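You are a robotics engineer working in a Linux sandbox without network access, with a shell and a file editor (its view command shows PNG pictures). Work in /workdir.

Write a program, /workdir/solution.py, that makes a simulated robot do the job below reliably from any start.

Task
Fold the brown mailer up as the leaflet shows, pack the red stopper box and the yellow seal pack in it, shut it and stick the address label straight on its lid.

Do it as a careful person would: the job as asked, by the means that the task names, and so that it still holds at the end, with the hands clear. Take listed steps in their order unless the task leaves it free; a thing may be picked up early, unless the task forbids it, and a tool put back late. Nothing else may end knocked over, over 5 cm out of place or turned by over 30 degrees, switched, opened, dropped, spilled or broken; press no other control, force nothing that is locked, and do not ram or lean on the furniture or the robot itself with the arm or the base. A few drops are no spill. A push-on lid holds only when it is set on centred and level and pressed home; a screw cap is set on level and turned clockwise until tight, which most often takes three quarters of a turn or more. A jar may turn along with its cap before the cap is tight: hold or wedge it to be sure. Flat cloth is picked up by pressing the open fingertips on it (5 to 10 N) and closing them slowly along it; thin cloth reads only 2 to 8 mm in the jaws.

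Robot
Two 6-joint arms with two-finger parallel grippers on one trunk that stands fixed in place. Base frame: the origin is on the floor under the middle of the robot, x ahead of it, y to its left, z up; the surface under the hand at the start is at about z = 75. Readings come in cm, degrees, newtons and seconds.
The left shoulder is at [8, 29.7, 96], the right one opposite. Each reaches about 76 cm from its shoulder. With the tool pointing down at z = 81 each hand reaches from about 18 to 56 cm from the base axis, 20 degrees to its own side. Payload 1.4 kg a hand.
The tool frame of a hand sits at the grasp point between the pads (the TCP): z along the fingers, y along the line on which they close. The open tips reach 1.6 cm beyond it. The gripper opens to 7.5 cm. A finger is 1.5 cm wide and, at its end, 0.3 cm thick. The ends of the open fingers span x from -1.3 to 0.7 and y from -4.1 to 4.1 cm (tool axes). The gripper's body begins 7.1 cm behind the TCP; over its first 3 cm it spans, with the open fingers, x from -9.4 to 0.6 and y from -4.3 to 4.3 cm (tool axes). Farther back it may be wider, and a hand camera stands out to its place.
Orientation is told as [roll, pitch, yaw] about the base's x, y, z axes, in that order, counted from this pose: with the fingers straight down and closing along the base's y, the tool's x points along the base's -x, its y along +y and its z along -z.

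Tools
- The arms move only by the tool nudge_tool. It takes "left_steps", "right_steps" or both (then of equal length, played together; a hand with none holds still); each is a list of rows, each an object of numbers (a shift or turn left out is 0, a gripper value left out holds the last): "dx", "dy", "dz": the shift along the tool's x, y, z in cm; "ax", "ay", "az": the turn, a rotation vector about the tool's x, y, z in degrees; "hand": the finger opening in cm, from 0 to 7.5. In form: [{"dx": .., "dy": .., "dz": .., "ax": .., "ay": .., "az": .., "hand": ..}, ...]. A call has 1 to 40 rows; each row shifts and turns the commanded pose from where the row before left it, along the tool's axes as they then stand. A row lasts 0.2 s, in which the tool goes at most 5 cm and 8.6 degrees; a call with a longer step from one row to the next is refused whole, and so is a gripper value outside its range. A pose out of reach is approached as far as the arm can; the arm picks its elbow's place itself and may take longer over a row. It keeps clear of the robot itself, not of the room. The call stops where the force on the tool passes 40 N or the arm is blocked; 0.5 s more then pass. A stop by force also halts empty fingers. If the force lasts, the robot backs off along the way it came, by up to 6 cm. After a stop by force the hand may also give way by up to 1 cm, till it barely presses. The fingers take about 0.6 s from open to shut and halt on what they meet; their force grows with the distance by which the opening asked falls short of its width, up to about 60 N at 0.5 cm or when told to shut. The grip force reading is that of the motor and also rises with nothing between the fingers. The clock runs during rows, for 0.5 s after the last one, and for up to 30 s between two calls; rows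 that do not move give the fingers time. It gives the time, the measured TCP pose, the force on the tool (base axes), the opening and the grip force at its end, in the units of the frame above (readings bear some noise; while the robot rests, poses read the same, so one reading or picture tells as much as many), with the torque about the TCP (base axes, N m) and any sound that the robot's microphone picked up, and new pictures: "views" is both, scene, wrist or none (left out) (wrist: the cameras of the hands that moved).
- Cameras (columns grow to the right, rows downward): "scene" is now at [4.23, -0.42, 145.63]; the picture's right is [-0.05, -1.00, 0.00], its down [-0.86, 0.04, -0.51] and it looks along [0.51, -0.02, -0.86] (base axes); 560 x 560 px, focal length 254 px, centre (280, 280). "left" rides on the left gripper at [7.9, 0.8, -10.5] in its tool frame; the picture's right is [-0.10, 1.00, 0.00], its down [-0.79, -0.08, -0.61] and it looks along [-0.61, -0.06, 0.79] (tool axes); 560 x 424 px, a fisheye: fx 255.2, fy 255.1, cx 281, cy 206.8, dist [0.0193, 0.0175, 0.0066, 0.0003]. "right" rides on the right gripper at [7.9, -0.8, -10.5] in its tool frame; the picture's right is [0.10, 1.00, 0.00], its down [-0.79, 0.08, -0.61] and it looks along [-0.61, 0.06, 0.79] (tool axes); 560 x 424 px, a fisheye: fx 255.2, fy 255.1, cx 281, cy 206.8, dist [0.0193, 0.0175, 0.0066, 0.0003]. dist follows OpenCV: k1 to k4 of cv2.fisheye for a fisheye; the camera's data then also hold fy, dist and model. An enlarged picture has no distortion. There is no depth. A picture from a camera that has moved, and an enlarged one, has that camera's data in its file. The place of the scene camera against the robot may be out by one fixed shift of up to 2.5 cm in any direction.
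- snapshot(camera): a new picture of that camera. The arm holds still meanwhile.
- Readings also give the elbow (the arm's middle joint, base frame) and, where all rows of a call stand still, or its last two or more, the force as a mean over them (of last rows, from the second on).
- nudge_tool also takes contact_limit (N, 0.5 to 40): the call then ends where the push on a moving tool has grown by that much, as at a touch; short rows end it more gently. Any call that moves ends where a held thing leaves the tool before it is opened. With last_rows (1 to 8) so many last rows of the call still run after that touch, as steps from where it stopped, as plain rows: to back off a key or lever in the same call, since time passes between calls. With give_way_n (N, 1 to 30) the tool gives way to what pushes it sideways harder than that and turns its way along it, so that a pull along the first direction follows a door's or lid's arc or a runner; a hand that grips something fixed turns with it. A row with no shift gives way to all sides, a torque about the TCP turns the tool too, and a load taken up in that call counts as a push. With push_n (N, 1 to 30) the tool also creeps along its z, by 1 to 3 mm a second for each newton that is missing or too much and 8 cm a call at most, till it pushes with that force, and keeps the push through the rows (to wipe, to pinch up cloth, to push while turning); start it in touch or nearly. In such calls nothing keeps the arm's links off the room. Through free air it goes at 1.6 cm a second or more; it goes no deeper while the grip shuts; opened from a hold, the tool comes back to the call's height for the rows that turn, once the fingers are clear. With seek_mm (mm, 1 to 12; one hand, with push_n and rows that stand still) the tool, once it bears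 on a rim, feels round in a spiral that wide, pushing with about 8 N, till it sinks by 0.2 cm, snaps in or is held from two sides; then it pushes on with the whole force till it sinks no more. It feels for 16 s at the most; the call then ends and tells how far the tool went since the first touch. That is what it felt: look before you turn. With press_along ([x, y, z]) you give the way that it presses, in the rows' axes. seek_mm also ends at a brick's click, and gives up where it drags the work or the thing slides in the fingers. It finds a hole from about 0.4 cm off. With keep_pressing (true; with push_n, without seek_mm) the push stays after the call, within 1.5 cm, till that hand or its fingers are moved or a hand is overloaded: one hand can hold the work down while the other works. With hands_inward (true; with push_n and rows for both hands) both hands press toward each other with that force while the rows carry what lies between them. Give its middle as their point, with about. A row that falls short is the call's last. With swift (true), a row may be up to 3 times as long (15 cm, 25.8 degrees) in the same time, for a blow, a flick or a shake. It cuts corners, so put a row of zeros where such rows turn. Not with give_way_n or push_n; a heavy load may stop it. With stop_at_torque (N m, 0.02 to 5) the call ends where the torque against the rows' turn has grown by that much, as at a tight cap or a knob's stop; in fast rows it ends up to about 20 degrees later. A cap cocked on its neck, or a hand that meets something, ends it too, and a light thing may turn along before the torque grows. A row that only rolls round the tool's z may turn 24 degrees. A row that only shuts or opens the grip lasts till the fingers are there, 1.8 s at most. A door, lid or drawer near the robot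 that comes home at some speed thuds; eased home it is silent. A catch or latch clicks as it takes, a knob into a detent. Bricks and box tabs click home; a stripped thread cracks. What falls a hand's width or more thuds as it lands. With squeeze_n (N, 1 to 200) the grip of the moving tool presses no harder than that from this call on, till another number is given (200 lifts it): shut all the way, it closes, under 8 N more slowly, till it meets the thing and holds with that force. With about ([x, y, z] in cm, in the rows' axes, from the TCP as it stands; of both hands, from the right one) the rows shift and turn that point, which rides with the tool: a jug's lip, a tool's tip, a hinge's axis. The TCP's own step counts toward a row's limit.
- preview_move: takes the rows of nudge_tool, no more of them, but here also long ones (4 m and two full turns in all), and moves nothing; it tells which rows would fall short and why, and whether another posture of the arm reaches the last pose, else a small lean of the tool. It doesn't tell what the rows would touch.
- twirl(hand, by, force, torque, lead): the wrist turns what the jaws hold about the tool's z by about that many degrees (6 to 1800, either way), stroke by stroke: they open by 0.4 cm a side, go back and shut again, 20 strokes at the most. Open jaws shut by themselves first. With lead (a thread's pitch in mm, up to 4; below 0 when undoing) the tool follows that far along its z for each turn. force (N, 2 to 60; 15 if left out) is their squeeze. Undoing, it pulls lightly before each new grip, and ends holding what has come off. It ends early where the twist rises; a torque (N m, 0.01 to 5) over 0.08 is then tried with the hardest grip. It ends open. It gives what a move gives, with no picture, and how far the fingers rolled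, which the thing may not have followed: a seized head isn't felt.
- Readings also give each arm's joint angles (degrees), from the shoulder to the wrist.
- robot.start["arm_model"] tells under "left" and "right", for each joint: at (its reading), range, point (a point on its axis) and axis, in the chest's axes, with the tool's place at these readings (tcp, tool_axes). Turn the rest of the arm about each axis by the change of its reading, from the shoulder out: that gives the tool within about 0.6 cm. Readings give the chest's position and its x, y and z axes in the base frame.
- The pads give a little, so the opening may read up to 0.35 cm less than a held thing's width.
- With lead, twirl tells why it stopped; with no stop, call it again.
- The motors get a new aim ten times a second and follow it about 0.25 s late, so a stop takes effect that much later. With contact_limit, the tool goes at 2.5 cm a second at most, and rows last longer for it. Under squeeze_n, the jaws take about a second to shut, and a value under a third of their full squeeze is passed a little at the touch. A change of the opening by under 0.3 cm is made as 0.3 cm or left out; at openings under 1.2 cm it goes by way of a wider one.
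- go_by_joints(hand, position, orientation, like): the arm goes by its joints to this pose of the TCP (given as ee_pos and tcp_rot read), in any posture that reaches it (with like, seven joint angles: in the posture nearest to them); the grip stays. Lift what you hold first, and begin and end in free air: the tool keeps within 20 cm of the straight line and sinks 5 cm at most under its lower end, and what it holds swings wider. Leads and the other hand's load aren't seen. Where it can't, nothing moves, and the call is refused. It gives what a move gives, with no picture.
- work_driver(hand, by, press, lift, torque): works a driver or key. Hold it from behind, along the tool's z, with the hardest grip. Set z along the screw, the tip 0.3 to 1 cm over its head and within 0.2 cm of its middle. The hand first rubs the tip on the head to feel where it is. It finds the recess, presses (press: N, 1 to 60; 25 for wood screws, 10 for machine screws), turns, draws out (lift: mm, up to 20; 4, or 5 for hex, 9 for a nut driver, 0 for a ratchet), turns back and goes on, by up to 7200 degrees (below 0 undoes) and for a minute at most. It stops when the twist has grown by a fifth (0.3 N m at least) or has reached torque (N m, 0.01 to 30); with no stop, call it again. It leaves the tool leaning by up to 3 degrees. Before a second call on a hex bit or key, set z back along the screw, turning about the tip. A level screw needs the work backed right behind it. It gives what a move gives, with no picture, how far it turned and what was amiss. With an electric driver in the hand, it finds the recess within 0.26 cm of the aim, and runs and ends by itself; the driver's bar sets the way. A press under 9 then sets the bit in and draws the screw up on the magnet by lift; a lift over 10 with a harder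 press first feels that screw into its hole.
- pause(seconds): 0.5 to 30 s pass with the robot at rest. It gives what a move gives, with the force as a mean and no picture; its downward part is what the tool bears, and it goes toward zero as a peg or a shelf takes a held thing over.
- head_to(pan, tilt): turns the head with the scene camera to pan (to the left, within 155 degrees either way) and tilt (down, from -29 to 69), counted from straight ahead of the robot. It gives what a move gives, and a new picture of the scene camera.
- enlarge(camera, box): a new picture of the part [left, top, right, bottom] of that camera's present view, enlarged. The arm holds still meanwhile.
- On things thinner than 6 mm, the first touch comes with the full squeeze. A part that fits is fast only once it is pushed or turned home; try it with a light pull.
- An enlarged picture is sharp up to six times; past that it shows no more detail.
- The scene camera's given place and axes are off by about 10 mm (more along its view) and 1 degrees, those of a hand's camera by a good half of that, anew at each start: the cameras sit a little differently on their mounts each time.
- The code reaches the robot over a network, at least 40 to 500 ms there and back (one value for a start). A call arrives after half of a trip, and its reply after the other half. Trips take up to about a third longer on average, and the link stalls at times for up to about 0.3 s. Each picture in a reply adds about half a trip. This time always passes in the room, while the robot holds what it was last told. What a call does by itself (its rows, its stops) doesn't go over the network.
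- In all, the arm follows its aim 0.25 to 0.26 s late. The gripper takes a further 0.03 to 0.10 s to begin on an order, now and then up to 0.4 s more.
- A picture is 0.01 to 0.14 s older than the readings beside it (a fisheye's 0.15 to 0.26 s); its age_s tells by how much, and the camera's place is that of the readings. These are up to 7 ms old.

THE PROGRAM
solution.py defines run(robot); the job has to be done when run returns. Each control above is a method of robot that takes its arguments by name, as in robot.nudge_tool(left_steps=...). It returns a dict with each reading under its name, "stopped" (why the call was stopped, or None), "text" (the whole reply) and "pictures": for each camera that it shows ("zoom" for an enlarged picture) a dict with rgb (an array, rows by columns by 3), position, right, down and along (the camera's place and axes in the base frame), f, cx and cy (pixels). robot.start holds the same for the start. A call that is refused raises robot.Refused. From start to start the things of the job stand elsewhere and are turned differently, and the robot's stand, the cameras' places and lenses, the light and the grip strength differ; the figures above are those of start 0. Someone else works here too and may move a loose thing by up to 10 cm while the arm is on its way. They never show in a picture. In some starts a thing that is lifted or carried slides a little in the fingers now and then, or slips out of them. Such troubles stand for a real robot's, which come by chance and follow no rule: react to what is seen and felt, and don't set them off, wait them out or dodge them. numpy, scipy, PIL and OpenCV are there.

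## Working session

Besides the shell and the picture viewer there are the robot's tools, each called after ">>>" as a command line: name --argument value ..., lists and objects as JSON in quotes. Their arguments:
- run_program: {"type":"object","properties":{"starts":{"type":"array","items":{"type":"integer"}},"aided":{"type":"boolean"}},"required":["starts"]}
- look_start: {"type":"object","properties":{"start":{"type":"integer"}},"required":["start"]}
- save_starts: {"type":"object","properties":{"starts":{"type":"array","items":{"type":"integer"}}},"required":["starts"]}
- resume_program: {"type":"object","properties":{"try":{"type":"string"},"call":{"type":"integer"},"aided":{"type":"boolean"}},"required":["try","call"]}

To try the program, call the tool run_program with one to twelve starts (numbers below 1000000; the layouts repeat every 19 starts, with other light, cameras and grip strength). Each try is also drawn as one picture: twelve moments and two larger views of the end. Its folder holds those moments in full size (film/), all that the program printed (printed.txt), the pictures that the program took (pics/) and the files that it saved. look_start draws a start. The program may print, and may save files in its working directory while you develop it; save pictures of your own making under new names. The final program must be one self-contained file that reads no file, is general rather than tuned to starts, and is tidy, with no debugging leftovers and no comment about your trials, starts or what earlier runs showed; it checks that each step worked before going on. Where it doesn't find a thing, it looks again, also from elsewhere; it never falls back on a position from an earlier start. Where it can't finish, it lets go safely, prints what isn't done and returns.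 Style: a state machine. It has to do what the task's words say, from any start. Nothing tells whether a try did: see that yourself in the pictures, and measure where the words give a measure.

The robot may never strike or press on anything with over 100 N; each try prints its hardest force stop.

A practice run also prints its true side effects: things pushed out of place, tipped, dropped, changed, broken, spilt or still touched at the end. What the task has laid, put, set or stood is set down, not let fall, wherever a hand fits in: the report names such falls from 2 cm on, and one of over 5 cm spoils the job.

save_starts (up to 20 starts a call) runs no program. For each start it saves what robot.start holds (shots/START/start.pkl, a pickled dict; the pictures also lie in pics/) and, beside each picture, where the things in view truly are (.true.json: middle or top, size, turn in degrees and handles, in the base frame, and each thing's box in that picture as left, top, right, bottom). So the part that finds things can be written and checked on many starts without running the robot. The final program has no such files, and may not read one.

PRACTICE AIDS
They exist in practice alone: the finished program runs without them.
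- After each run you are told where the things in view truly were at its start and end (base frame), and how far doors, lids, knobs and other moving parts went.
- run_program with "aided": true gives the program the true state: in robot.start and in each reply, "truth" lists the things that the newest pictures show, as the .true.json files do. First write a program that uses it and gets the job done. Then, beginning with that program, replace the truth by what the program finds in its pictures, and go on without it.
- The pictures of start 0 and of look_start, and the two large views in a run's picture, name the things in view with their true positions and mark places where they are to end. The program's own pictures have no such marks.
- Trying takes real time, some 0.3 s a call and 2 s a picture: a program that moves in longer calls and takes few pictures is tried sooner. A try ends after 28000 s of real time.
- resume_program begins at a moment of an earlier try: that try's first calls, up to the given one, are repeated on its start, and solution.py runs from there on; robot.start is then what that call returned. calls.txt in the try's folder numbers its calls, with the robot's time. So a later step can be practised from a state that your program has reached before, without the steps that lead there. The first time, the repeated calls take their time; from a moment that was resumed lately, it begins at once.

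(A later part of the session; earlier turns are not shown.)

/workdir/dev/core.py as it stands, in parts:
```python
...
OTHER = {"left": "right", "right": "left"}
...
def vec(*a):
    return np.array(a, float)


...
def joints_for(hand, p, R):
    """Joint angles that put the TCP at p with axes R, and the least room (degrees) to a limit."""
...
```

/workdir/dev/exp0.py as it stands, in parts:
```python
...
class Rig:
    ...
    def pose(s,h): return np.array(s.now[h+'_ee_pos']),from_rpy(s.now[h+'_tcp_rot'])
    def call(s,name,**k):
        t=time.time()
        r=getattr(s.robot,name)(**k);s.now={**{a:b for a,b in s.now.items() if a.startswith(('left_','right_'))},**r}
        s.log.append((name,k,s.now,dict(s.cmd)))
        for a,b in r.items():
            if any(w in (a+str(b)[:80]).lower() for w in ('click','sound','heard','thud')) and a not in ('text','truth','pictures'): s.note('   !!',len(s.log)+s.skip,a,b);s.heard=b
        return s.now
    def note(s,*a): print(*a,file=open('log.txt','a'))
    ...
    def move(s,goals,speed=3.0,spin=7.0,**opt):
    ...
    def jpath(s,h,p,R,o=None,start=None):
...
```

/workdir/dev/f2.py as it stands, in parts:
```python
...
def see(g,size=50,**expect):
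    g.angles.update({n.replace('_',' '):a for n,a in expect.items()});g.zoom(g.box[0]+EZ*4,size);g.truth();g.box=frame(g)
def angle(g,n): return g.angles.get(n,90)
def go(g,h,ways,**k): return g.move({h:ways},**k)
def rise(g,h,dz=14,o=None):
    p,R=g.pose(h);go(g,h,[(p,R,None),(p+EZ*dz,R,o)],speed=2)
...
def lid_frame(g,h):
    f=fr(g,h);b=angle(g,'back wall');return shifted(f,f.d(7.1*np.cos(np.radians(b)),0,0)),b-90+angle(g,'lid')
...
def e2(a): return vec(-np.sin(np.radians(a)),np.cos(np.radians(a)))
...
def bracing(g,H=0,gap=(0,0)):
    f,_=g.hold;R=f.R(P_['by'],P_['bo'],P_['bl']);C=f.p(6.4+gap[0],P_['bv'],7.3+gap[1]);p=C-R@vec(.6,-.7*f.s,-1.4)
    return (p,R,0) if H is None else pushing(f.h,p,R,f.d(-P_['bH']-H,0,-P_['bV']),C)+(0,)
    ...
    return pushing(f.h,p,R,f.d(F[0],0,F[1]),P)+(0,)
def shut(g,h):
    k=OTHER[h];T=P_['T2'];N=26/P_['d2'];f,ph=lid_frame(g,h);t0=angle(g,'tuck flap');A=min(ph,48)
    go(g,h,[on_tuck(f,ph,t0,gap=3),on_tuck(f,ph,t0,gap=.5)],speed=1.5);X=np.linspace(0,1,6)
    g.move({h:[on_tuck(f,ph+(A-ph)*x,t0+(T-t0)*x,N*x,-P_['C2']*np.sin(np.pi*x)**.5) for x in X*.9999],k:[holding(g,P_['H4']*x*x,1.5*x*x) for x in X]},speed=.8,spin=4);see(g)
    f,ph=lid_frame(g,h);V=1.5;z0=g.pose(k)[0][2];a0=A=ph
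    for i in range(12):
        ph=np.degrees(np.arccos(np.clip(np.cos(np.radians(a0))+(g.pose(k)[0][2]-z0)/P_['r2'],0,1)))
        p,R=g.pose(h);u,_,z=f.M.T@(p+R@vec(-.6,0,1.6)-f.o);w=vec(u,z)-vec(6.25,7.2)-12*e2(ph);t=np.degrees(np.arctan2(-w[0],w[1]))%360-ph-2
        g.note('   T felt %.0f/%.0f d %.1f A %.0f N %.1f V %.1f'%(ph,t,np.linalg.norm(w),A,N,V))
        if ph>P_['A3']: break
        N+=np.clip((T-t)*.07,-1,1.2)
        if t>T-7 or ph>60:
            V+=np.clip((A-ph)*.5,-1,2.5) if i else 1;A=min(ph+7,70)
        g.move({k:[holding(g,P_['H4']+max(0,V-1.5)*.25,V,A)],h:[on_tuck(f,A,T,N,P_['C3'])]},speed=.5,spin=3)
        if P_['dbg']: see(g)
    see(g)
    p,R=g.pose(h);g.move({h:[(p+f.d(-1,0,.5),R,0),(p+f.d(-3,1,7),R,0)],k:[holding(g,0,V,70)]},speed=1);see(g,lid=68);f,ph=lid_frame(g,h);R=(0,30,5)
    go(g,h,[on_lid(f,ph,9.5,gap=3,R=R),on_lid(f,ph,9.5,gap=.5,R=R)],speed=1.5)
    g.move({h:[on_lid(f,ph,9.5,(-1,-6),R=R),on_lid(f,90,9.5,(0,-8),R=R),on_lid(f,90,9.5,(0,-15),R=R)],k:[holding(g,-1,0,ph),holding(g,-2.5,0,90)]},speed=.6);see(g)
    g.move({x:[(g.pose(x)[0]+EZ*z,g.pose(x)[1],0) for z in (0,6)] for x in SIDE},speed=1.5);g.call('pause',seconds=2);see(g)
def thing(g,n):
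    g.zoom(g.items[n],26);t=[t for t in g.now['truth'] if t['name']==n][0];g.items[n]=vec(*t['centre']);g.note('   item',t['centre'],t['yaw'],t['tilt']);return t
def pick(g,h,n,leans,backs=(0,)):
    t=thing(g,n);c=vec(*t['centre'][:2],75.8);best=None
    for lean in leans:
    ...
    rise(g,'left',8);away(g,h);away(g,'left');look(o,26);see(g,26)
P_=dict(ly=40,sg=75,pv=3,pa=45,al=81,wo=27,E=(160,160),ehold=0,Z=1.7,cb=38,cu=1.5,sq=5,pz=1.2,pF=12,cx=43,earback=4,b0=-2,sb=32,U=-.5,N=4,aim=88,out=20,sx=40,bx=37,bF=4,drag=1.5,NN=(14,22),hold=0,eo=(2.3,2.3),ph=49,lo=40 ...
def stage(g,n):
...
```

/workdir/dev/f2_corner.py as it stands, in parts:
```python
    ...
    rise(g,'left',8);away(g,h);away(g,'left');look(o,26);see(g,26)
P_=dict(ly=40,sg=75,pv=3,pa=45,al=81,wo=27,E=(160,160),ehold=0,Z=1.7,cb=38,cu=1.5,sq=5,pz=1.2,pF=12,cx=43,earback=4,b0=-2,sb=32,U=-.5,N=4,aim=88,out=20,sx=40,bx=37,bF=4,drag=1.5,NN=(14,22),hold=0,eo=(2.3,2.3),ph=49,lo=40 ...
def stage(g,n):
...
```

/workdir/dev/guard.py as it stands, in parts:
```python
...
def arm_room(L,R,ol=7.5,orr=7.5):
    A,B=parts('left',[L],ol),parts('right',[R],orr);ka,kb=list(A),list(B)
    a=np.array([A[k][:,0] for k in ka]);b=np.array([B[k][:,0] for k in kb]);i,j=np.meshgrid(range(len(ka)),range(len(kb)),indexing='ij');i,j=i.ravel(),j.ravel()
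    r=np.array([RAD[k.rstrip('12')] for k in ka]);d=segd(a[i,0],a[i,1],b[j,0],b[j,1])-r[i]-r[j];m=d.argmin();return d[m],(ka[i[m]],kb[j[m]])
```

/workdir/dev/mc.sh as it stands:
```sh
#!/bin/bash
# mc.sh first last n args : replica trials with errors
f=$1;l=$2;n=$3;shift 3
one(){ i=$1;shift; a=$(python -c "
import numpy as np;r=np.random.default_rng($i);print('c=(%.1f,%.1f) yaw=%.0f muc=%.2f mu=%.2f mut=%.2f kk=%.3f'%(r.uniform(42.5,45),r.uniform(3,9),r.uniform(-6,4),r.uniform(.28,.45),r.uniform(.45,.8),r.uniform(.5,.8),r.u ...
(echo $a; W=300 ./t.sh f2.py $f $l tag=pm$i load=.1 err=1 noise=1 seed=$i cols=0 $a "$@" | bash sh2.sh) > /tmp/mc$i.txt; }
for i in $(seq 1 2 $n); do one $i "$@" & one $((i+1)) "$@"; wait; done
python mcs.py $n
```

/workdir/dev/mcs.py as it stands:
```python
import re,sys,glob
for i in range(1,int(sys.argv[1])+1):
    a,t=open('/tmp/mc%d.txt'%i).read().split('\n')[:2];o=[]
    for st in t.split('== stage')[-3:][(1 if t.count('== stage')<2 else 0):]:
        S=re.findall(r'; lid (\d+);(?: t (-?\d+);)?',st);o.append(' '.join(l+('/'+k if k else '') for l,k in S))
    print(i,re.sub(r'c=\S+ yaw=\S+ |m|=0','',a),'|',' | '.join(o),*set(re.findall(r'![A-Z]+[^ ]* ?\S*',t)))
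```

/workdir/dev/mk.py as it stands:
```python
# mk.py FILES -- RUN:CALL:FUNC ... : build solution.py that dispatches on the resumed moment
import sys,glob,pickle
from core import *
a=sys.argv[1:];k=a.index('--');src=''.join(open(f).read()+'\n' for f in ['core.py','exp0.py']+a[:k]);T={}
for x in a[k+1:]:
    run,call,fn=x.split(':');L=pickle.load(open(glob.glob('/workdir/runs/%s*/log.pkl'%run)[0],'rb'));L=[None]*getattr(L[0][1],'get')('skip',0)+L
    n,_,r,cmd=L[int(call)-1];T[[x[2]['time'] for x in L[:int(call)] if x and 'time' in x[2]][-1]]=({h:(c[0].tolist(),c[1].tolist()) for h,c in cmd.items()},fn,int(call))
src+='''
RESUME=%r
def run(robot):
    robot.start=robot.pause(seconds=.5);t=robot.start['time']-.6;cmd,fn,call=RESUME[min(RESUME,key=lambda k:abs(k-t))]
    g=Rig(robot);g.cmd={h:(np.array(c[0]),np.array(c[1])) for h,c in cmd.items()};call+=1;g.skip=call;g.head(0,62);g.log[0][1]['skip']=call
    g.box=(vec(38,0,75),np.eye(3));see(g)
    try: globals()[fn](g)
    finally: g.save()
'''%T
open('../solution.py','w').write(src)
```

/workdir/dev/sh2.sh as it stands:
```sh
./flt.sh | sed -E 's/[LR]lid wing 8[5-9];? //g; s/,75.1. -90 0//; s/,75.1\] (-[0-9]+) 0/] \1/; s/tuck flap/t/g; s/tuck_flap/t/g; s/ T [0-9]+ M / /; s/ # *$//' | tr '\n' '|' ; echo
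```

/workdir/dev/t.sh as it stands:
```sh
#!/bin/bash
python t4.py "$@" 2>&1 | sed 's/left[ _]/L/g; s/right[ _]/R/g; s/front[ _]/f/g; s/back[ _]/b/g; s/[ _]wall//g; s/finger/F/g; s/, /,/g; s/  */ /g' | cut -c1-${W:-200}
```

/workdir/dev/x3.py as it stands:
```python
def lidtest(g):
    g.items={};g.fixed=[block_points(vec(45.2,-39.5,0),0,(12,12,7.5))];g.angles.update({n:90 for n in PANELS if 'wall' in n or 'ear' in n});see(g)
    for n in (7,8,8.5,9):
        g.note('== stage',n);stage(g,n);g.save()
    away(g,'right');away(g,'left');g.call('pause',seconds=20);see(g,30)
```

View /tmp/a.png

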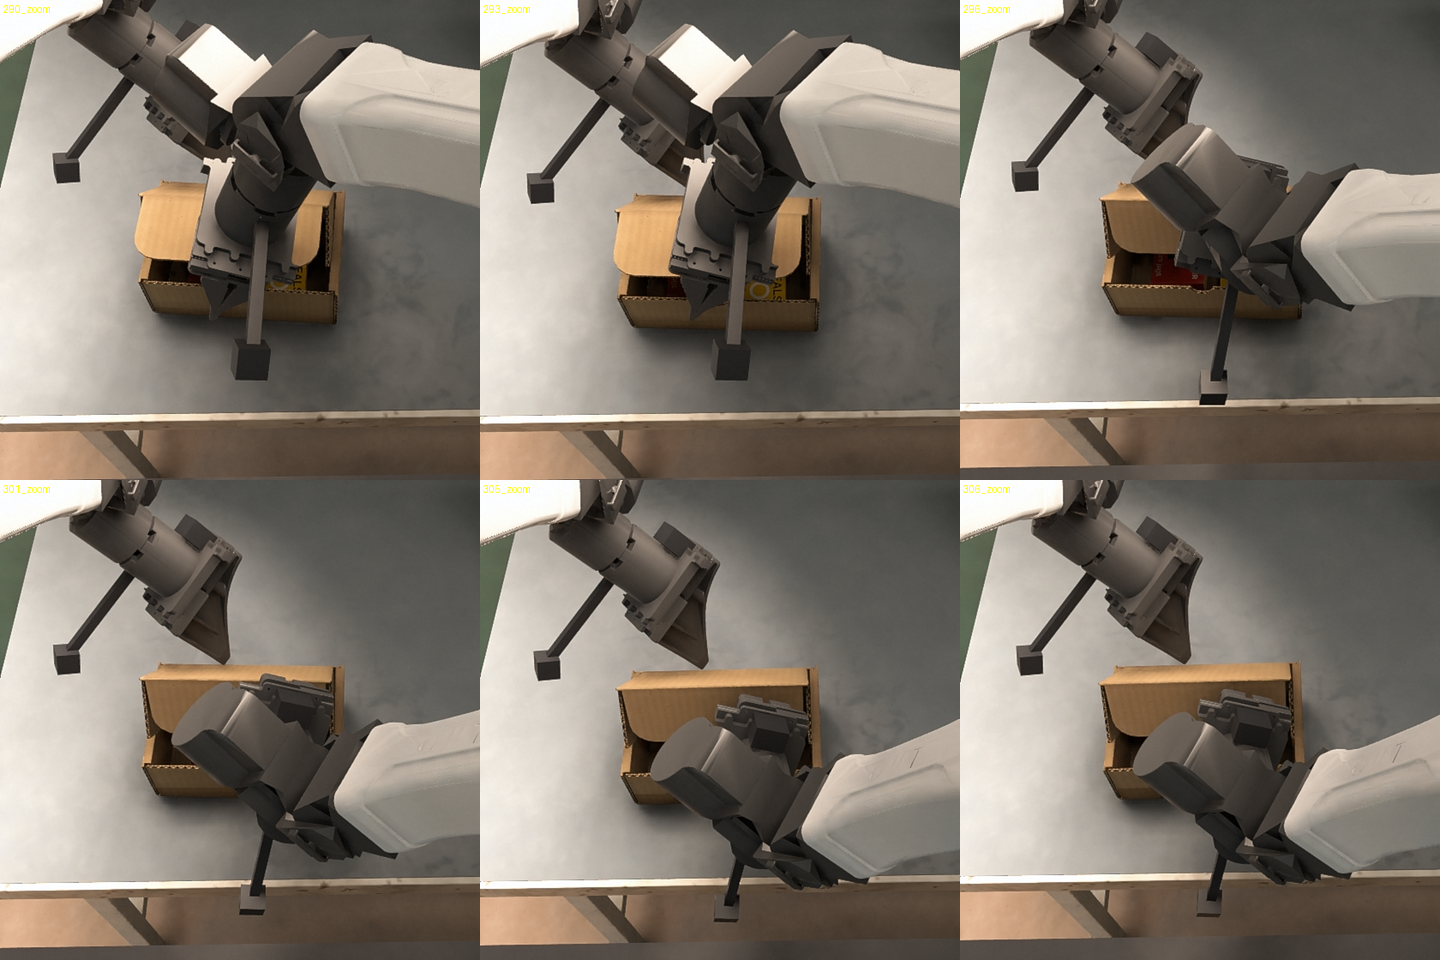

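```bash
cd /workdir/dev; cp f2_corner.py f2.py; cat guard.py; W=260 ./t.sh f2.py 9 9 tag=pm3 load=.1 err=1 seed=3 muc=.38 mu=.4 mut=.4 az=180 el=25 size=44 cols=4 | cut -c1-250
```

```text
from fitg import parts,segd
from core import *
def feats(h,poses):
    A=parts(h,poses);n=len(poses);F={};s=SIDE[h]
    rep=lambda *a:np.tile(vec(*a),(n,1))
    B=dict(trunk=(rep(0,0,20),rep(0,0,140)),base=(rep(6,30*s,86),rep(6,30*s,96)),upper=A['upper'])
    t=np.linspace(0,1,5)[:,None,None]
    for a in A:
        if a=='upper': continue
        g=a.rstrip('12')
        def put(b,d): F[g,b]=np.minimum(F.get((g,b),1e9),d)
        for b in B:
            if not (a=='fore' and b=='upper'): put(b,segd(*A[a],*B[b]))
        p=A[a][0]+t*(A[a][1]-A[a][0]);dx=p[...,0]-13.5;dz=p[...,2]-84
        put('deck',(np.hypot(np.maximum(dx,0),np.maximum(dz,0))+np.minimum(np.maximum(dx,dz),0)).min(0))
    return F
if __name__=='__main__':
    import pickle,re,collections
    ok=[];bad=[]
    for W,r in pickle.load(open('../runs/016_start9/prev.pkl','rb')):
        ms=re.findall(r'(left|right) hand would fall short: row (\d+)[^(]*\(row \d+: ([^;]*);',r)
        n=len(W['left']);first=min([int(m[1]) for m in ms]+[n+1])
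        ok+=W['left'][max(7,first-6):first-1]
        if ms and 'body' in ms[0][2] and first>8: bad.append(W['left'][first-1])
    Fo,Fb=feats('left',ok),feats('left',bad)
    lo={k:np.percentile(Fo[k],.3) for k in Fo};m=np.array([Fb[k]-lo[k] for k in Fo]);K=list(Fo);c=collections.Counter(m.argmin(0))
    for i,n in c.most_common(): print(K[i],n,'least ok %.1f'%lo[K[i]],np.round(np.percentile(m[i][m.argmin(0)==i],[0,25,50,75,100]),1))
    un=np.where(m.min(0)>2.5)[0];print(len(un))
    for i in un[:14]: print(np.round(bad[i][0]),np.round(to_rpy(bad[i][1])),np.round(joints_for('left',*bad[i])[0]))
LIM={('f','deck'):4.3,('b','deck'):6.3,('cam','deck'):4.5,('w','deck'):4.8,('link','deck'):7,('fore','deck'):9,('motor','deck'):7,('cam','base'):8,('f','base'):9.3,('b','base'):9.3,('w','base'):9.3,('link','base'):10,('cam','upper'):6.2,('f','upper'):8,('w','upper'):8,('b','upper'):8,('motor','upper'):9.5,('link','upper'):9.2}
def body_room(h,p,R):
    F=feats(h,[(p,R)]);k=min(LIM,key=lambda k:F[k][0]-LIM[k]);return F[k][0]-LIM[k],k
RAD=dict(upper=3.5,fore=3.5,link=3.8,motor=3,cam=2.3,f=1,w=1,b=1.3)
def arm_room(L,R,ol=7.5,orr=7.5):
    A,B=parts('left',[L],ol),parts('right',[R],orr);ka,kb=list(A),list(B)
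    a=np.array([A[k][:,0] for k in ka]);b=np.array([B[k][:,0] for k in kb]);i,j=np.meshgrid(range(len(ka)),range(len(kb)),indexing='ij');i,j=i.ravel(),j.ravel()
    r=np.array([RAD[k.rstrip('12')] for k in ka]);d=segd(a[i,0],a[i,1],b[j,0],b[j,1])-r[i]-r[j];m=d.argmin();return d[m],(ka[i[m]],kb[j[m]])
 T 1 M [42.2,5.5,75.1] -83 0; fwall 85; bwall 91; lid 44; tuck flap 52; Lfear 89; Lbear 89; Louter 89; Lwall top 87; Linner 92; Llid wing 87; Rfear 89; Rbear 89; Router 89; Rwall top 87; Rinner 92; Rlid wing 87 # 
== stage 9 t 75
 route 4 0 0.1 # 
 T 4 M [42.6,5.3,75.1] -73 0; fwall 85; bwall 91; lid 44; tuck flap 121; Lfear 89; Lbear 89; Louter 89; Lwall top 87; Linner 92; Llid wing 87; Rfear 89; Rbear 89; Router 89; Rwall top 87; Rinner 92; Rlid wing 87 # bwall|LFb 6,RFa|tuck_flap 9,!ARMS|b2
 T off [-0.5 -0.8] [ 5.8 -1.7] # 
 T 6 M [42.7,5.2,75.1] -72 0; fwall 85; bwall 91; lid 43; tuck flap 126; Lfear 89; Lbear 89; Louter 89; Lwall top 87; Linner 92; Llid wing 87; Rfear 89; Rbear 89; Router 89; Rwall top 87; Rinner 92; Rlid wing 87 # !ARMS|b2-f2 16,bwall|LFb 6,RFa|tuck_
 T off [-0.6 -0. ] [ 5.3 -3.8] # 
 T 8 M [42.7,5.2,75.1] -72 0; fwall 85; bwall 91; lid 44; tuck flap 128; Lfear 89; Lbear 89; Louter 89; Lwall top 88; Linner 92; Llid wing 87; Rfear 89; Rbear 89; Router 89; Rwall top 88; Rinner 92; Rlid wing 87 # !ARMS|b2-f2 1,bwall|LFb 4,lid|RFa 3,
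 T off [-1.1 -0.8] [ 3.9 -4.3] # 
 T 10 M [42.7,5.2,75.1] -72 0; fwall 85; bwall 91; lid 54; tuck flap 127; Lfear 89; Lbear 89; Louter 89; Lwall top 88; Linner 92; Llid wing 88; Rfear 89; Rbear 89; Router 89; Rwall top 88; Rinner 92; Rlid wing 88 # bwall|LFb 4,lid|RFa 9,RFa|tuck_flap
 T off [-0.7 -0.5] [ 2.1 -7.1] # 
 T 12 M [42.7,5.2,75.1] -72 0; fwall 85; bwall 91; lid 67; tuck flap 122; Lfear 89; Lbear 89; Louter 89; Lwall top 88; Linner 92; Llid wing 88; Rfear 89; Rbear 89; Router 89; Rwall top 88; Rinner 92; Rlid wing 88 # bwall|LFb 4,lid|RFa 11,RFa|tuck_fla
 T off [-0.2 -0.1] [ 1.6 -7.9] # 
 T 14 M [42.7,5.2,75.1] -72 0; fwall 85; bwall 91; lid 68; tuck flap 122; Lfear 89; Lbear 89; Louter 89; Lwall top 88; Linner 92; Llid wing 88; Rfear 89; Rbear 89; Router 89; Rwall top 88; Rinner 92; Rlid wing 88 # bwall|LFb 4,lid|RFa 11,RFa|tuck_fla
 T off [-0.1 -0.1] [ 1.6 -7.9] # 
 T 16 M [41.8,4.8,75.1] -69 0; fwall 83; bwall 91; lid 63; tuck flap 100; Lfear 89; Lbear 89; Louter 89; Lwall top 87; Linner 93; Llid wing 88; Rfear 89; Rbear 89; Router 89; Rwall top 87; Rinner 93; Rlid wing 88 # bwall|LFb 4,lid|RFa 11,RFa|tuck_fla
 T 19 M [41.7,4.8,75.1] -68 0; fwall 83; bwall 91; lid 90; tuck flap 89; Lfear 89; Lbear 89; Louter 89; Lwall top 88; Linner 92; Llid wing 88; Rfear 89; Rbear 89; Router 89; Rwall top 88; Rinner 92; Rlid wing 88 # bwall|LFb 1,lid|RFa 10
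 T 23 M [41.7,4.8,75.1] -68 0; fwall 84; bwall 91; lid 90; tuck flap 89; Lfear 89; Lbear 89; Louter 89; Lwall top 87; Linner 93; Llid wing 88; Rfear 89; Rbear 89; Router 89; Rwall top 87; Rinner 93; Rlid wing 88 # bwall|LFb 1,lid|RFa 9
```

View /tmp/a.png

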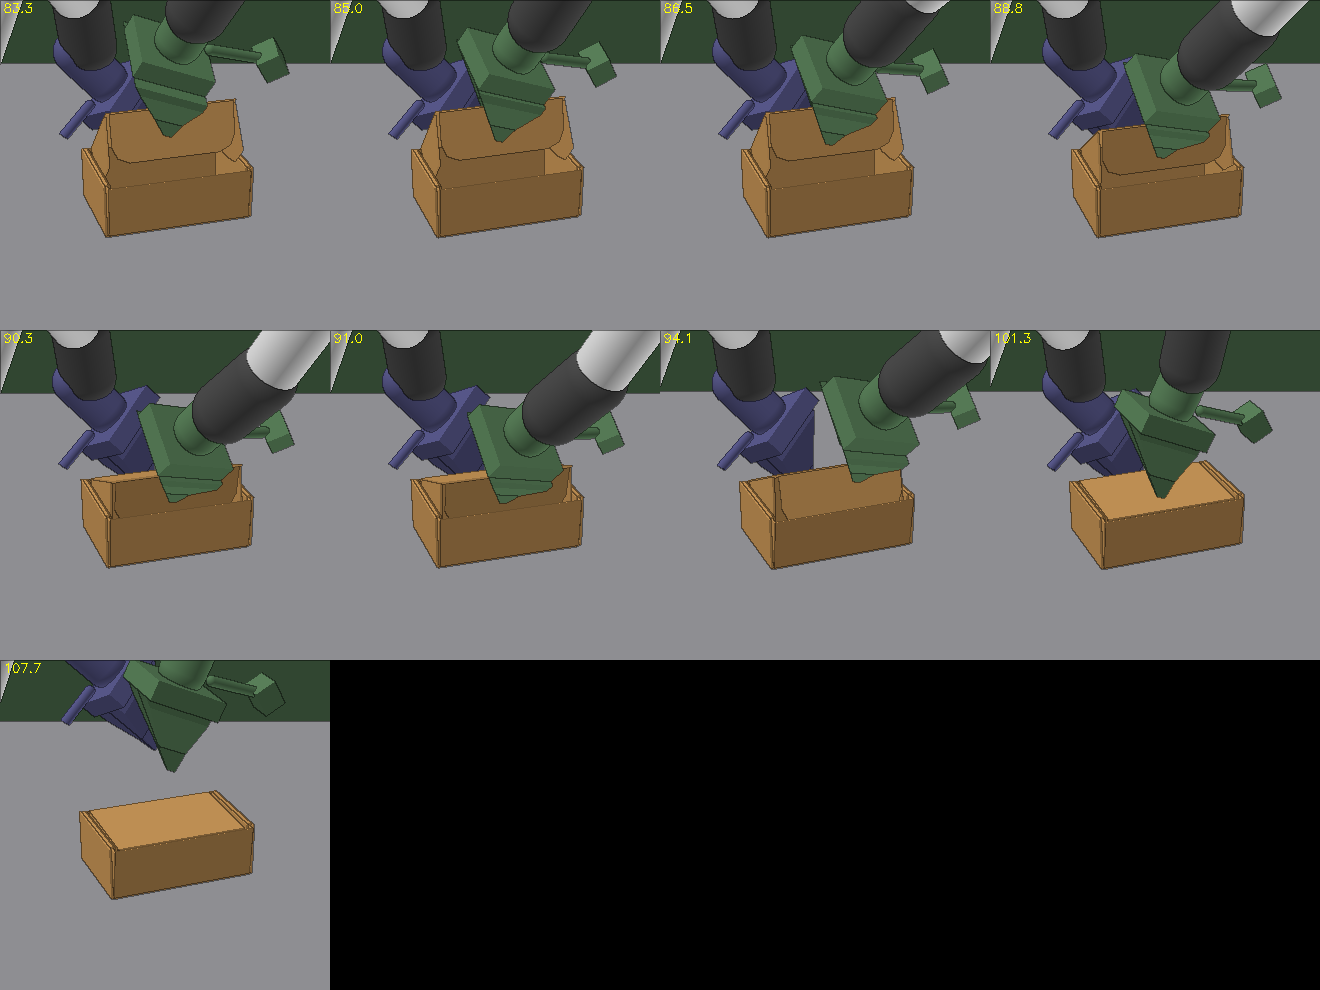

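```bash
cd /workdir/dev; python - <<'E'
s=open('f2.py').read()
a=s.index('def shut(g,h):');b=s.index('def thing(g,n):')
s=s[:a]+'''def shut(g,h):
    k=OTHER[h];f,ph=lid_frame(g,h);t0=angle(g,'tuck flap');d=P_['d'];T=P_['T'];L0=P_['L0'];N=P_['MT']/d;A=np.clip(ph,40,48);O=P_['o0'];L1=P_['L1']
    def near(ph,t,gap=0): return vec(6.25,7.2)+12*e2(ph)+d*e2(ph+t)-(.15+gap)*e2(ph+t+90)
    def way(L,lean,o,F=(0,0),finger=-1): return f.way((L[0],P_['sv'],L[1]),(90,0,lean,P_['OUT']),o,finger,(F[0],0,F[1]))
    def off(L):
        p,R=g.pose(h);return L-(f.M.T@(p+R@vec(0,-f.s*g.now[h+'_opening']/2,1.6)-f.o))[[0,2]]
    go(g,h,g.jpath(h,*way(near(ph,t0,4),L1,O))+[way(near(ph,t0,1),L1,O)]);X=np.linspace(0,1,6)
    g.move({h:[way(near(ph+(A-ph)*x,t0+(T-t0)*x),L1+(L0-L1)*x,O,N*x*e2(A+t0+(T-t0)*x+90)-P_['C2']*np.sin(3.14*x)**.5*e2(A+t0+(T-t0)*x)) for x in X],k:[bracing(g,1.5*x) for x in X]},speed=.8,spin=4);see(g)
    f=lid_frame(g,h)[0];o=d*np.sin(np.radians(T))/np.sin(np.radians(90-A+L0))+P_['loose'];F=N*e2(A+T+90);B=np.zeros(2)
    def correct(L):
        e=off(L);g.note('   T off',np.round(e,1),np.round(F+B,1));return np.clip(e,-1.5,1.5)*vec(1/.75,1/.3)*.8*(np.abs(e)>.25)
    B+=correct(near(A,T));go(g,h,[way(near(A,T),L0,x,F+B) for x in (5.2,o+.4,o)],speed=.5);see(g)
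    B+=correct(near(A,T));a=A
    for i in range(8):
        a=min(a+7,P_['low']);F=N*e2(a+T+90)+P_['TN']*e2(a+90)*min(1,(i+1)/2)
        go(g,h,[way(near(a,T),L0+(a-A)*P_['follow'],o,F+B)],speed=.6,spin=3)
        if P_['dbg']: see(g)
        e=off(near(a,T));B+=correct(near(a,T))
        if a>=P_['low'] and e[1]>-.5: break
    def far(a,r,lean,o,N,gap=0): return way(vec(6.25,7.2)+r*e2(a)+(.15+gap)*e2(a-90),lean,o,N*e2(a+90),1)
    g.move({h:[far(a+1,8,30,5,6),far(a+2,8,18,6,6),far(a+4,8.3,10,7.5,6)],k:[bracing(g)]},speed=.6,spin=4);see(g,lid=70)
    go(g,h,[far(80,8.6,8,7.5,7),far(90,9,5,7.5,8),far(90,9,5,7.5,15)],speed=.6);see(g)
    go(g,k,[bracing(g,None,(1,0)),bracing(g,None,(2,8))],speed=1.5);rise(g,h,8);g.call('pause',seconds=P_['wait']);see(g,26)
'''+s[b:]
s=s.replace('P_=dict(','P_=dict(MT=23,o0=5.6,L1=15,').replace('sv=-1,tout','sv=-2,tout').replace('bv=2.5','bv=2')
open('f2.py','w').write(s)
m=open('mc.sh').read().replace('r.uniform(.45,.8),r.uniform(.5,.8)','r.uniform(*$MU),r.uniform(*$MU)').replace('f=$1;','MU=${MU:-(.3,.6)};f=$1;')
open('mc.sh','w').write(m)
E
time ./mc.sh 9 9 12
```

```text
1 uc.44 u.39 ut.43 kk.072 | 34/113 35/125 40/125 59/115 64/115 67/116 70/99 90/89 90/89 !ARMS|b2-f2 16| !ARMS|b2-f2 16,bwall|LFb !ARMS|b2-w2 2,lid|RFa !ARMS|fore-b2 13,RFa|t
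2 uc.30 u.48 ut.52 kk.060 | 40/126 39/132 44/132 52/130 60/129 67/126 72/99 90/89 90/89 !ARMS|b2-w2 9,lid|RFa !ARMS|b2-f2 18,bwall|LFb !ARMS|b2-f2 19|
3 uc.38 u.33 ut.43 kk.066 | 48/96 65/85 71/84 75/83 77/84 80/84 84/52 88/48 69/52 !ARMS|b2-f2 15,bwall|LFb !ARMS|b2-f2 14| !ARMS|b2-f2 5,bwall|LFb !ARMS|b2-f2 4,bwall|LFb !ARMS|b2-f2 6,bwall|LFb !ARMS|b2-f2 7,bwall|LFb
4 uc.29 u.48 ut.41 kk.071 | 41/115 44/122 49/122 55/121 60/121 63/121 71/99 90/89 90/89 !ARMS|b2-f2 14,bwall|LFb !ARMS|b2-f2 14,LFb|lid
5 uc.33 u.32 ut.42 kk.064 | 38/119 39/131 46/130 57/126 61/126 64/126 73/99 90/89 90/89 !ARMS|b2-f2 14,bwall|LFb !ARMS|fore-b2 2,RFa|t !ARMS|b2-f2 16| !ARMS|b2-w2 3,lid|RFa
6 uc.34 u.60 ut.49 kk.069 | 39/119 51/110 56/111 57/116 58/121 62/122 63/122 68/118 72/99 90/89 90/89 !ARMS|b2-f2 16| !ARMS|b2-f2 16,bwall|LFb !ARMS|fore-b2 5,RFa|t !ARMS|b2-w2 1|
7 uc.32 u.39 ut.56 kk.057 | 38/128 39/134 43/133 50/132 56/132 60/131 74/98 90/89 90/89 !ARMS|b2-w2 1,lid|RFa !ARMS|fore-b2 2,RFa|t !ARMS|b2-f2 18,bwall|LFb !ARMS|b2-f2 19|
8 uc.41 u.56 ut.42 kk.065 | 43/122 42/136 42/138 47/138 52/138 64/134 67/100 90/89 90/89 !ARMS|b2-w2 2,bwall|LFb !ARMS|b2-f2 21,bwall|LFb !ARMS|b2-f2 22| !ARMS|b2-w2 14,lid|RFa
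9 uc.41 u.51 ut.57 kk.072 | 41/114 42/120 47/120 54/120 59/121 61/121 69/99 90/89 90/89 !ARMS|b2-f2 19,LFb|lid !ARMS|b2-f2 17,bwall|LFb
10 uc.31 u.45 ut.34 kk.069 | 37/110 52/102 58/103 61/105 61/111 61/118 62/117 73/107 72/99 90/89 90/89 !ARMS|b2-f2 10| !ARMS|b2-f2 10,bwall|LFb
11 uc.28 u.34 ut.58 kk.058 | 33/127 35/132 52/125 58/124 62/124 64/124 73/99 90/89 86/92 !ARMS|b2-f2 15| !ARMS|b2-f2 15,bwall|LFb
12 uc.31 u.40 ut.37 kk.069 | 36/113 36/128 42/128 59/121 64/121 66/121 71/99 90/89 90/89 !ARMS|b2-w2 1,lid|RFa !ARMS|b2-f2 12,bwall|LFb !ARMS|b2-f2 12|
real	2m19.266s
user	3m52.772s
sys	0m2.191s
```

```bash
cd /workdir/dev; cat > /tmp/gs.py <<'E'
import sys;sys.path.insert(0,'.')
from guard import *
import itertools
exec(open('exp0.py').read());exec(open('f2.py').read())
class G: pass
def test(c):
    g=G();g.box=(vec(*c,75),np.eye(3));g.angles={'back wall':90,'lid':40};g.hold=lid_frame(g,'left');f=lid_frame(g,'right')[0]
    d=4.3;T=118;N=5.3;L0=P_['L0'];o0=P_['o0']
    def near(ph,t): return vec(6.25,7.2)+12*e2(ph)+d*e2(ph+t)
    def way(L,lean,o,F=(0,0),finger=-1): return f.way((L[0],P_['sv'],L[1]),(90,0,lean,P_['OUT']),o,finger,(F[0],0,F[1]))
    W=[way(near(40,51),P_['L1'],o0),way(near(40,90),(P_['L1']+L0)/2,o0,.7*N*e2(220)),way(near(40,T),L0,o0,N*e2(248)),way(near(55,T),L0+10,4.3,N*e2(263)+5*e2(145)),way(near(67,T),L0+19,4.3,N*e2(275)+5*e2(157)),way(vec(6.25,7.2)+8.3*e2(71),10,7.5,6*e2(161),1)]
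    B=bracing(g,1.5);B0=bracing(g)
    D=[arm_room((B if 0<i<5 else B0)[:2],w[:2],0,w[2]) for i,w in enumerate(W)]
    m=min(D,key=lambda x:x[0])
    return m[0],int(np.argmin([x[0] for x in D])),m[1],joints_for('left',*B[:2])[1],joints_for('left',*bracing(g,None,(1.5,5))[:2])[1],min(joints_for('right',*w[:2])[1] for w in W)
for by,bo,bl,OUT,L0,L1 in itertools.product((15,35,50),(40,55),(3,),(25,35),(25,35),(15,)):
    P_.update(by=by,bo=bo,bl=bl,OUT=OUT,L0=L0,L1=L1,sv=-1,bv=2)
    print(by,bo,bl,OUT,L0,'|',*['%.1f@%d %s  L%.0f/%.0f R%.0f |'%test(c) for c in ((42,3),(45,9))])
E
python /tmp/gs.py
```

```text
15 40 3 25 25 | 3.4@2 ('b2', 'f2')  L48/40 R48 | 3.3@2 ('b2', 'f2')  L38/20 R40 |
15 40 3 25 35 | 4.1@1 ('b2', 'f2')  L48/40 R45 | 4.0@1 ('b2', 'f2')  L38/20 R40 |
15 40 3 35 25 | 3.6@2 ('b2', 'f2')  L48/40 R43 | 3.5@2 ('b2', 'f2')  L38/20 R54 |
15 40 3 35 35 | 4.2@1 ('b2', 'f2')  L48/40 R38 | 4.1@1 ('b2', 'f2')  L38/20 R54 |
15 55 3 25 25 | 5.2@2 ('b2', 'f2')  L39/37 R48 | 5.2@2 ('b2', 'f2')  L37/34 R40 |
15 55 3 25 35 | 5.9@1 ('b2', 'f2')  L39/37 R45 | 5.8@1 ('b2', 'f2')  L37/34 R40 |
15 55 3 35 25 | 5.4@2 ('b2', 'f2')  L39/37 R43 | 5.4@2 ('b2', 'f2')  L37/34 R54 |
15 55 3 35 35 | 6.0@1 ('b2', 'f2')  L39/37 R38 | 5.9@1 ('b2', 'f2')  L37/34 R54 |
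35 40 3 25 25 | 2.1@2 ('b2', 'f2')  L48/40 R48 | 2.0@2 ('b2', 'f2')  L38/22 R40 |
35 40 3 25 35 | 3.2@2 ('b2', 'f2')  L48/40 R45 | 3.1@2 ('b2', 'f2')  L38/22 R40 |
35 40 3 35 25 | 2.2@2 ('b2', 'f2')  L48/40 R43 | 2.2@2 ('b2', 'f2')  L38/22 R54 |
35 40 3 35 35 | 3.3@2 ('b2', 'f2')  L48/40 R38 | 3.1@2 ('b2', 'f2')  L38/22 R54 |
35 55 3 25 25 | 3.9@2 ('b2', 'f2')  L39/37 R48 | 3.9@2 ('b2', 'f2')  L37/35 R40 |
35 55 3 25 35 | 4.9@2 ('b2', 'f2')  L39/37 R45 | 4.9@2 ('b2', 'f2')  L37/35 R40 |
35 55 3 35 25 | 4.1@2 ('b2', 'f2')  L39/37 R43 | 4.1@2 ('b2', 'f2')  L37/35 R54 |
35 55 3 35 35 | 5.0@2 ('b2', 'f2')  L39/37 R38 | 5.0@2 ('b2', 'f2')  L37/35 R54 |
50 40 3 25 25 | 0.5@2 ('b2', 'f2')  L48/41 R48 | 0.4@2 ('b2', 'f2')  L39/27 R40 |
50 40 3 25 35 | 1.8@2 ('b2', 'f2')  L48/41 R45 | 1.6@2 ('b2', 'f2')  L39/27 R40 |
50 40 3 35 25 | 0.6@2 ('b2', 'f2')  L48/41 R43 | 0.5@2 ('b2', 'f2')  L39/27 R54 |
50 40 3 35 35 | 1.8@2 ('b2', 'f2')  L48/41 R38 | 1.6@2 ('b2', 'f2')  L39/27 R54 |
50 55 3 25 25 | 2.2@2 ('b2', 'f2')  L39/38 R48 | 2.3@2 ('b2', 'f2')  L37/35 R40 |
50 55 3 25 35 | 3.3@2 ('b2', 'f2')  L39/38 R45 | 3.3@2 ('b2', 'f2')  L37/35 R40 |
50 55 3 35 25 | 2.4@2 ('b2', 'f2')  L39/38 R43 | 2.5@2 ('b2', 'f2')  L37/35 R54 |
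50 55 3 35 35 | 3.4@2 ('b2', 'f2')  L39/38 R38 | 3.4@2 ('b2', 'f2')  L37/35 R54 |
```

```bash
cd /workdir/dev; python - <<'E'
s=open('f2.py').read()
s=s.replace('''    B+=correct(near(A,T));go(g,h,[way(near(A,T),L0,x,F+B) for x in (5.2,o+.4,o)],speed=.5);see(g)
''','''    n=e2(A+T+90)
    for i in range(3):
        ph,t=lid_frame(g,h)[1],angle(g,'tuck flap');m=e2(ph+t+90);slip=-.7*(off(near(ph,t))@m)*m;f.o=f.o+f.d(slip[0],0,slip[1])
        B+=correct(near(A,T))
        if t>110 or ph>56: break
        go(g,h,[way(near(A,T),L0,O,F+B)],speed=.5);see(g);f=lid_frame(g,h)[0]
    go(g,h,[way(near(A,T),L0,x,F+B) for x in (5.2,o+.4,o)],speed=.5);see(g)
''')
s=s.replace('by=50,bo=40','by=30,bo=45').replace('L0=25','L0=32').replace('sv=-2,tout','sv=-1.5,tout').replace('follow=.7','follow=.5').replace('L1=15','L1=18')
open('f2.py','w').write(s)
E
time ./mc.sh 7 9 12
```

```text
Still running in the background as job /tmp/bash_jobs.1000/0cd41ca92dac (pid 10199).
```

```bash
cd /workdir; ls shots | tr '\n' ' '; ls shots/0 shots/0/pics; python - <<'E'
import glob,cv2,numpy as np
S=sorted(int(p.split('/')[-1]) for p in glob.glob('shots/*') if p.split('/')[-1].isdigit())
I=[]
for s in S[:30]:
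    im=cv2.imread(glob.glob('shots/%d/pics/*scene.png'%s)[0])[60:400];im=cv2.resize(im,(320,194),interpolation=cv2.INTER_AREA);cv2.putText(im,str(s),(3,14),0,.5,(0,255,255));I.append(im)
I+=[I[0]*0]*(-len(I)%5)
cv2.imwrite('/tmp/b.png',np.vstack([np.hstack(I[i:i+5]) for i in range(0,len(I),5)]))
E
```

```text
0 1 10 104 109 11 111 12 123 13 14 142 15 16 17 18 2 28 3 33 35 4 47 5 52 54 6 66 7 71 73 8 85 9 90 92 shots/0:
pics
start.pkl

shots/0/pics:
000_left.json
000_left.png
000_left.true.json
000_right.json
000_right.png
000_right.true.json
000_scene.json
000_scene.png
000_scene.true.json
```

View /tmp/b.png

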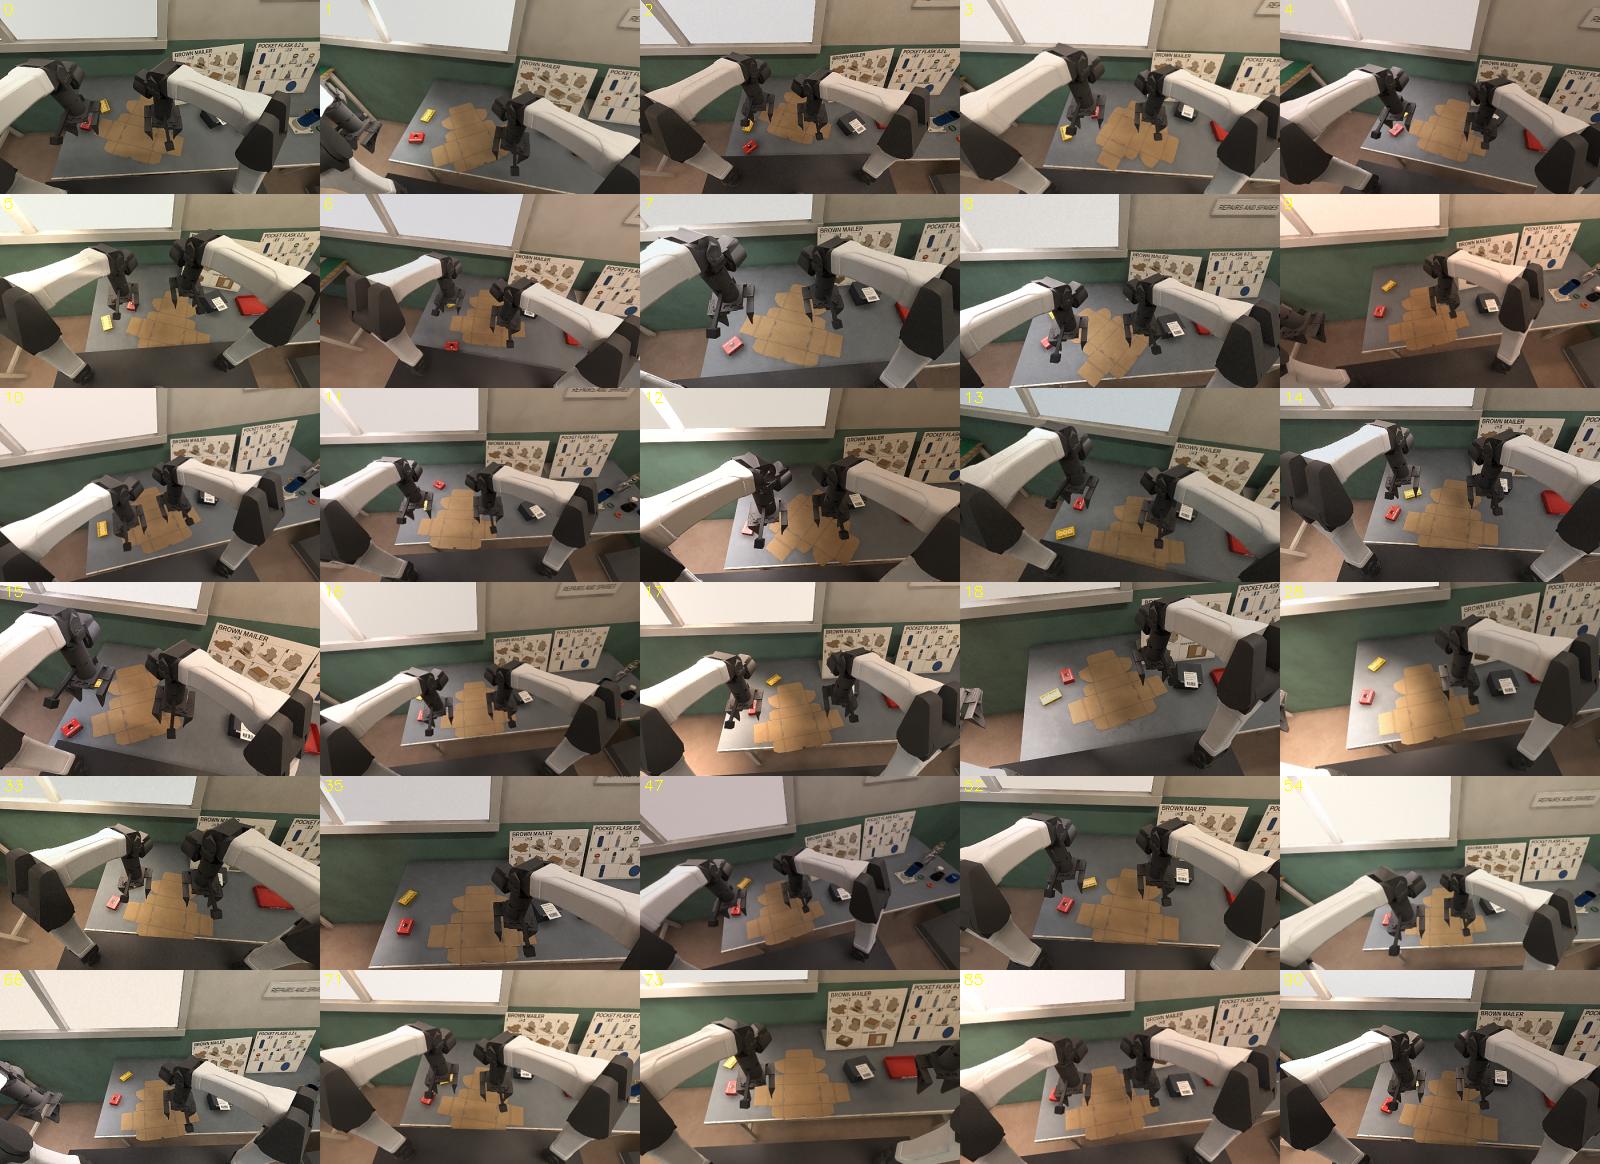

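```bash
cat /tmp/bash_jobs.1000/0cd41ca92dac/stdout | cut -c1-260
```

```text
1 uc.44 u.39 ut.43 kk.072 | 49/3 44/29 45/9 | 45/41 45/65 45/93 45/46 | 46/46 53/46 73/46 81/46 84/46 85/43 86/39 87/42 88/42 88/42 88/41 88/45 88/43 71/46 !GUARD right|b-deck
2 uc.30 u.48 ut.52 kk.060 | 21/-1 32/48 28/24 | 82/-108 91/-117 95/-122 77/-97 | 60/-78 70/-69 77/-78 83/-86 86/-89 82/-91 95/-91 49/-90 !GUARD right|cam-deck
3 uc.38 u.33 ut.43 kk.066 | 43 43/30 44/9 | 47/43 47/66 47/98 46/49 | 46/112 46/124 49/126 60/122 70/118 75/98 90/89 90/89
4 uc.29 u.48 ut.41 kk.071 | 42/2 42/33 43/11 | 50/40 50/62 49/95 43/47 | 43/112 43/124 49/124 55/124 64/121 71/99 90/89 90/89
5 uc.33 u.32 ut.42 kk.064 | 17 27/47 25/22 | 60/-96 75/-110 89/-122 70/-95 | 64/-81 76/-76 81/-81 87/-88 90/-89 84/-97 95/-91 49/-91 !GU| [25.6,-0.2] !GUARD right|b-d| !GUARD right|f-deck !GUARD right|b-deck
6 uc.34 u.60 ut.49 kk.069 | 43/1 45/33 44/11 | 45/48 45/70 45/100 44/50 | 43/115 41/125 47/125 69/111 72/111 71/99 90/89 90/89
7 uc.32 u.39 ut.56 kk.057 | 40/2 40/36 42/13 | 42/59 42/80 42/107 41/54 | 41/121 42/128 47/128 57/123 62/123 68/120 73/99 90/89 90/89
8 uc.41 u.56 ut.42 kk.065 | 45/-1 43/34 44/12 | 46/53 46/74 46/107 46/54 | 45/120 44/124 47/129 53/129 71/121 74/98 90/89 90/89
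9 uc.41 u.51 ut.57 kk.072 | 44/3 41/36 42/13 | 44/50 44/72 44/103 44/52 | 44/108 44/119 43/119 43/121 50/120 67/111 68/111 71/99 90/89 90/89
10 uc.31 u.45 ut.34 kk.069 | 39/2 44/32 42/11 | 50/33 51/56 50/87 42/43 | 42/92 54/104 53/107 53/114 55/115 61/117 65/117 70/99 90/89 90/89
11 uc.28 u.34 ut.58 kk.058 | 42/3 44/33 42/11 | 44/53 45/75 44/105 42/53 | 42/118 42/126 47/126 58/122 64/121 67/121 73/99 90/89 90/89
12 uc.31 u.40 ut.37 kk.069 | 45 43/32 44/11 | 50/30 54/44 53/78 47/37 | 49/37 60/37 82/37 86/37 86/34 87/34 88/35 88/35 88/34 88/34 88/33 88/37 88/35 63/37 !GUARD left|link-upp| !GUARD right|b-deck
```

```bash
cd /workdir/dev; python mk.py f2.py x3.py -- 028_start28:202:lidtest 028_start47:136:lidtest && python -m py_compile ../solution.py && grep -c "def far" ../solution.py; grep -n "n==9" ../solution.py
```

```text
1
647:    if n==9: shut(g,'right')
```

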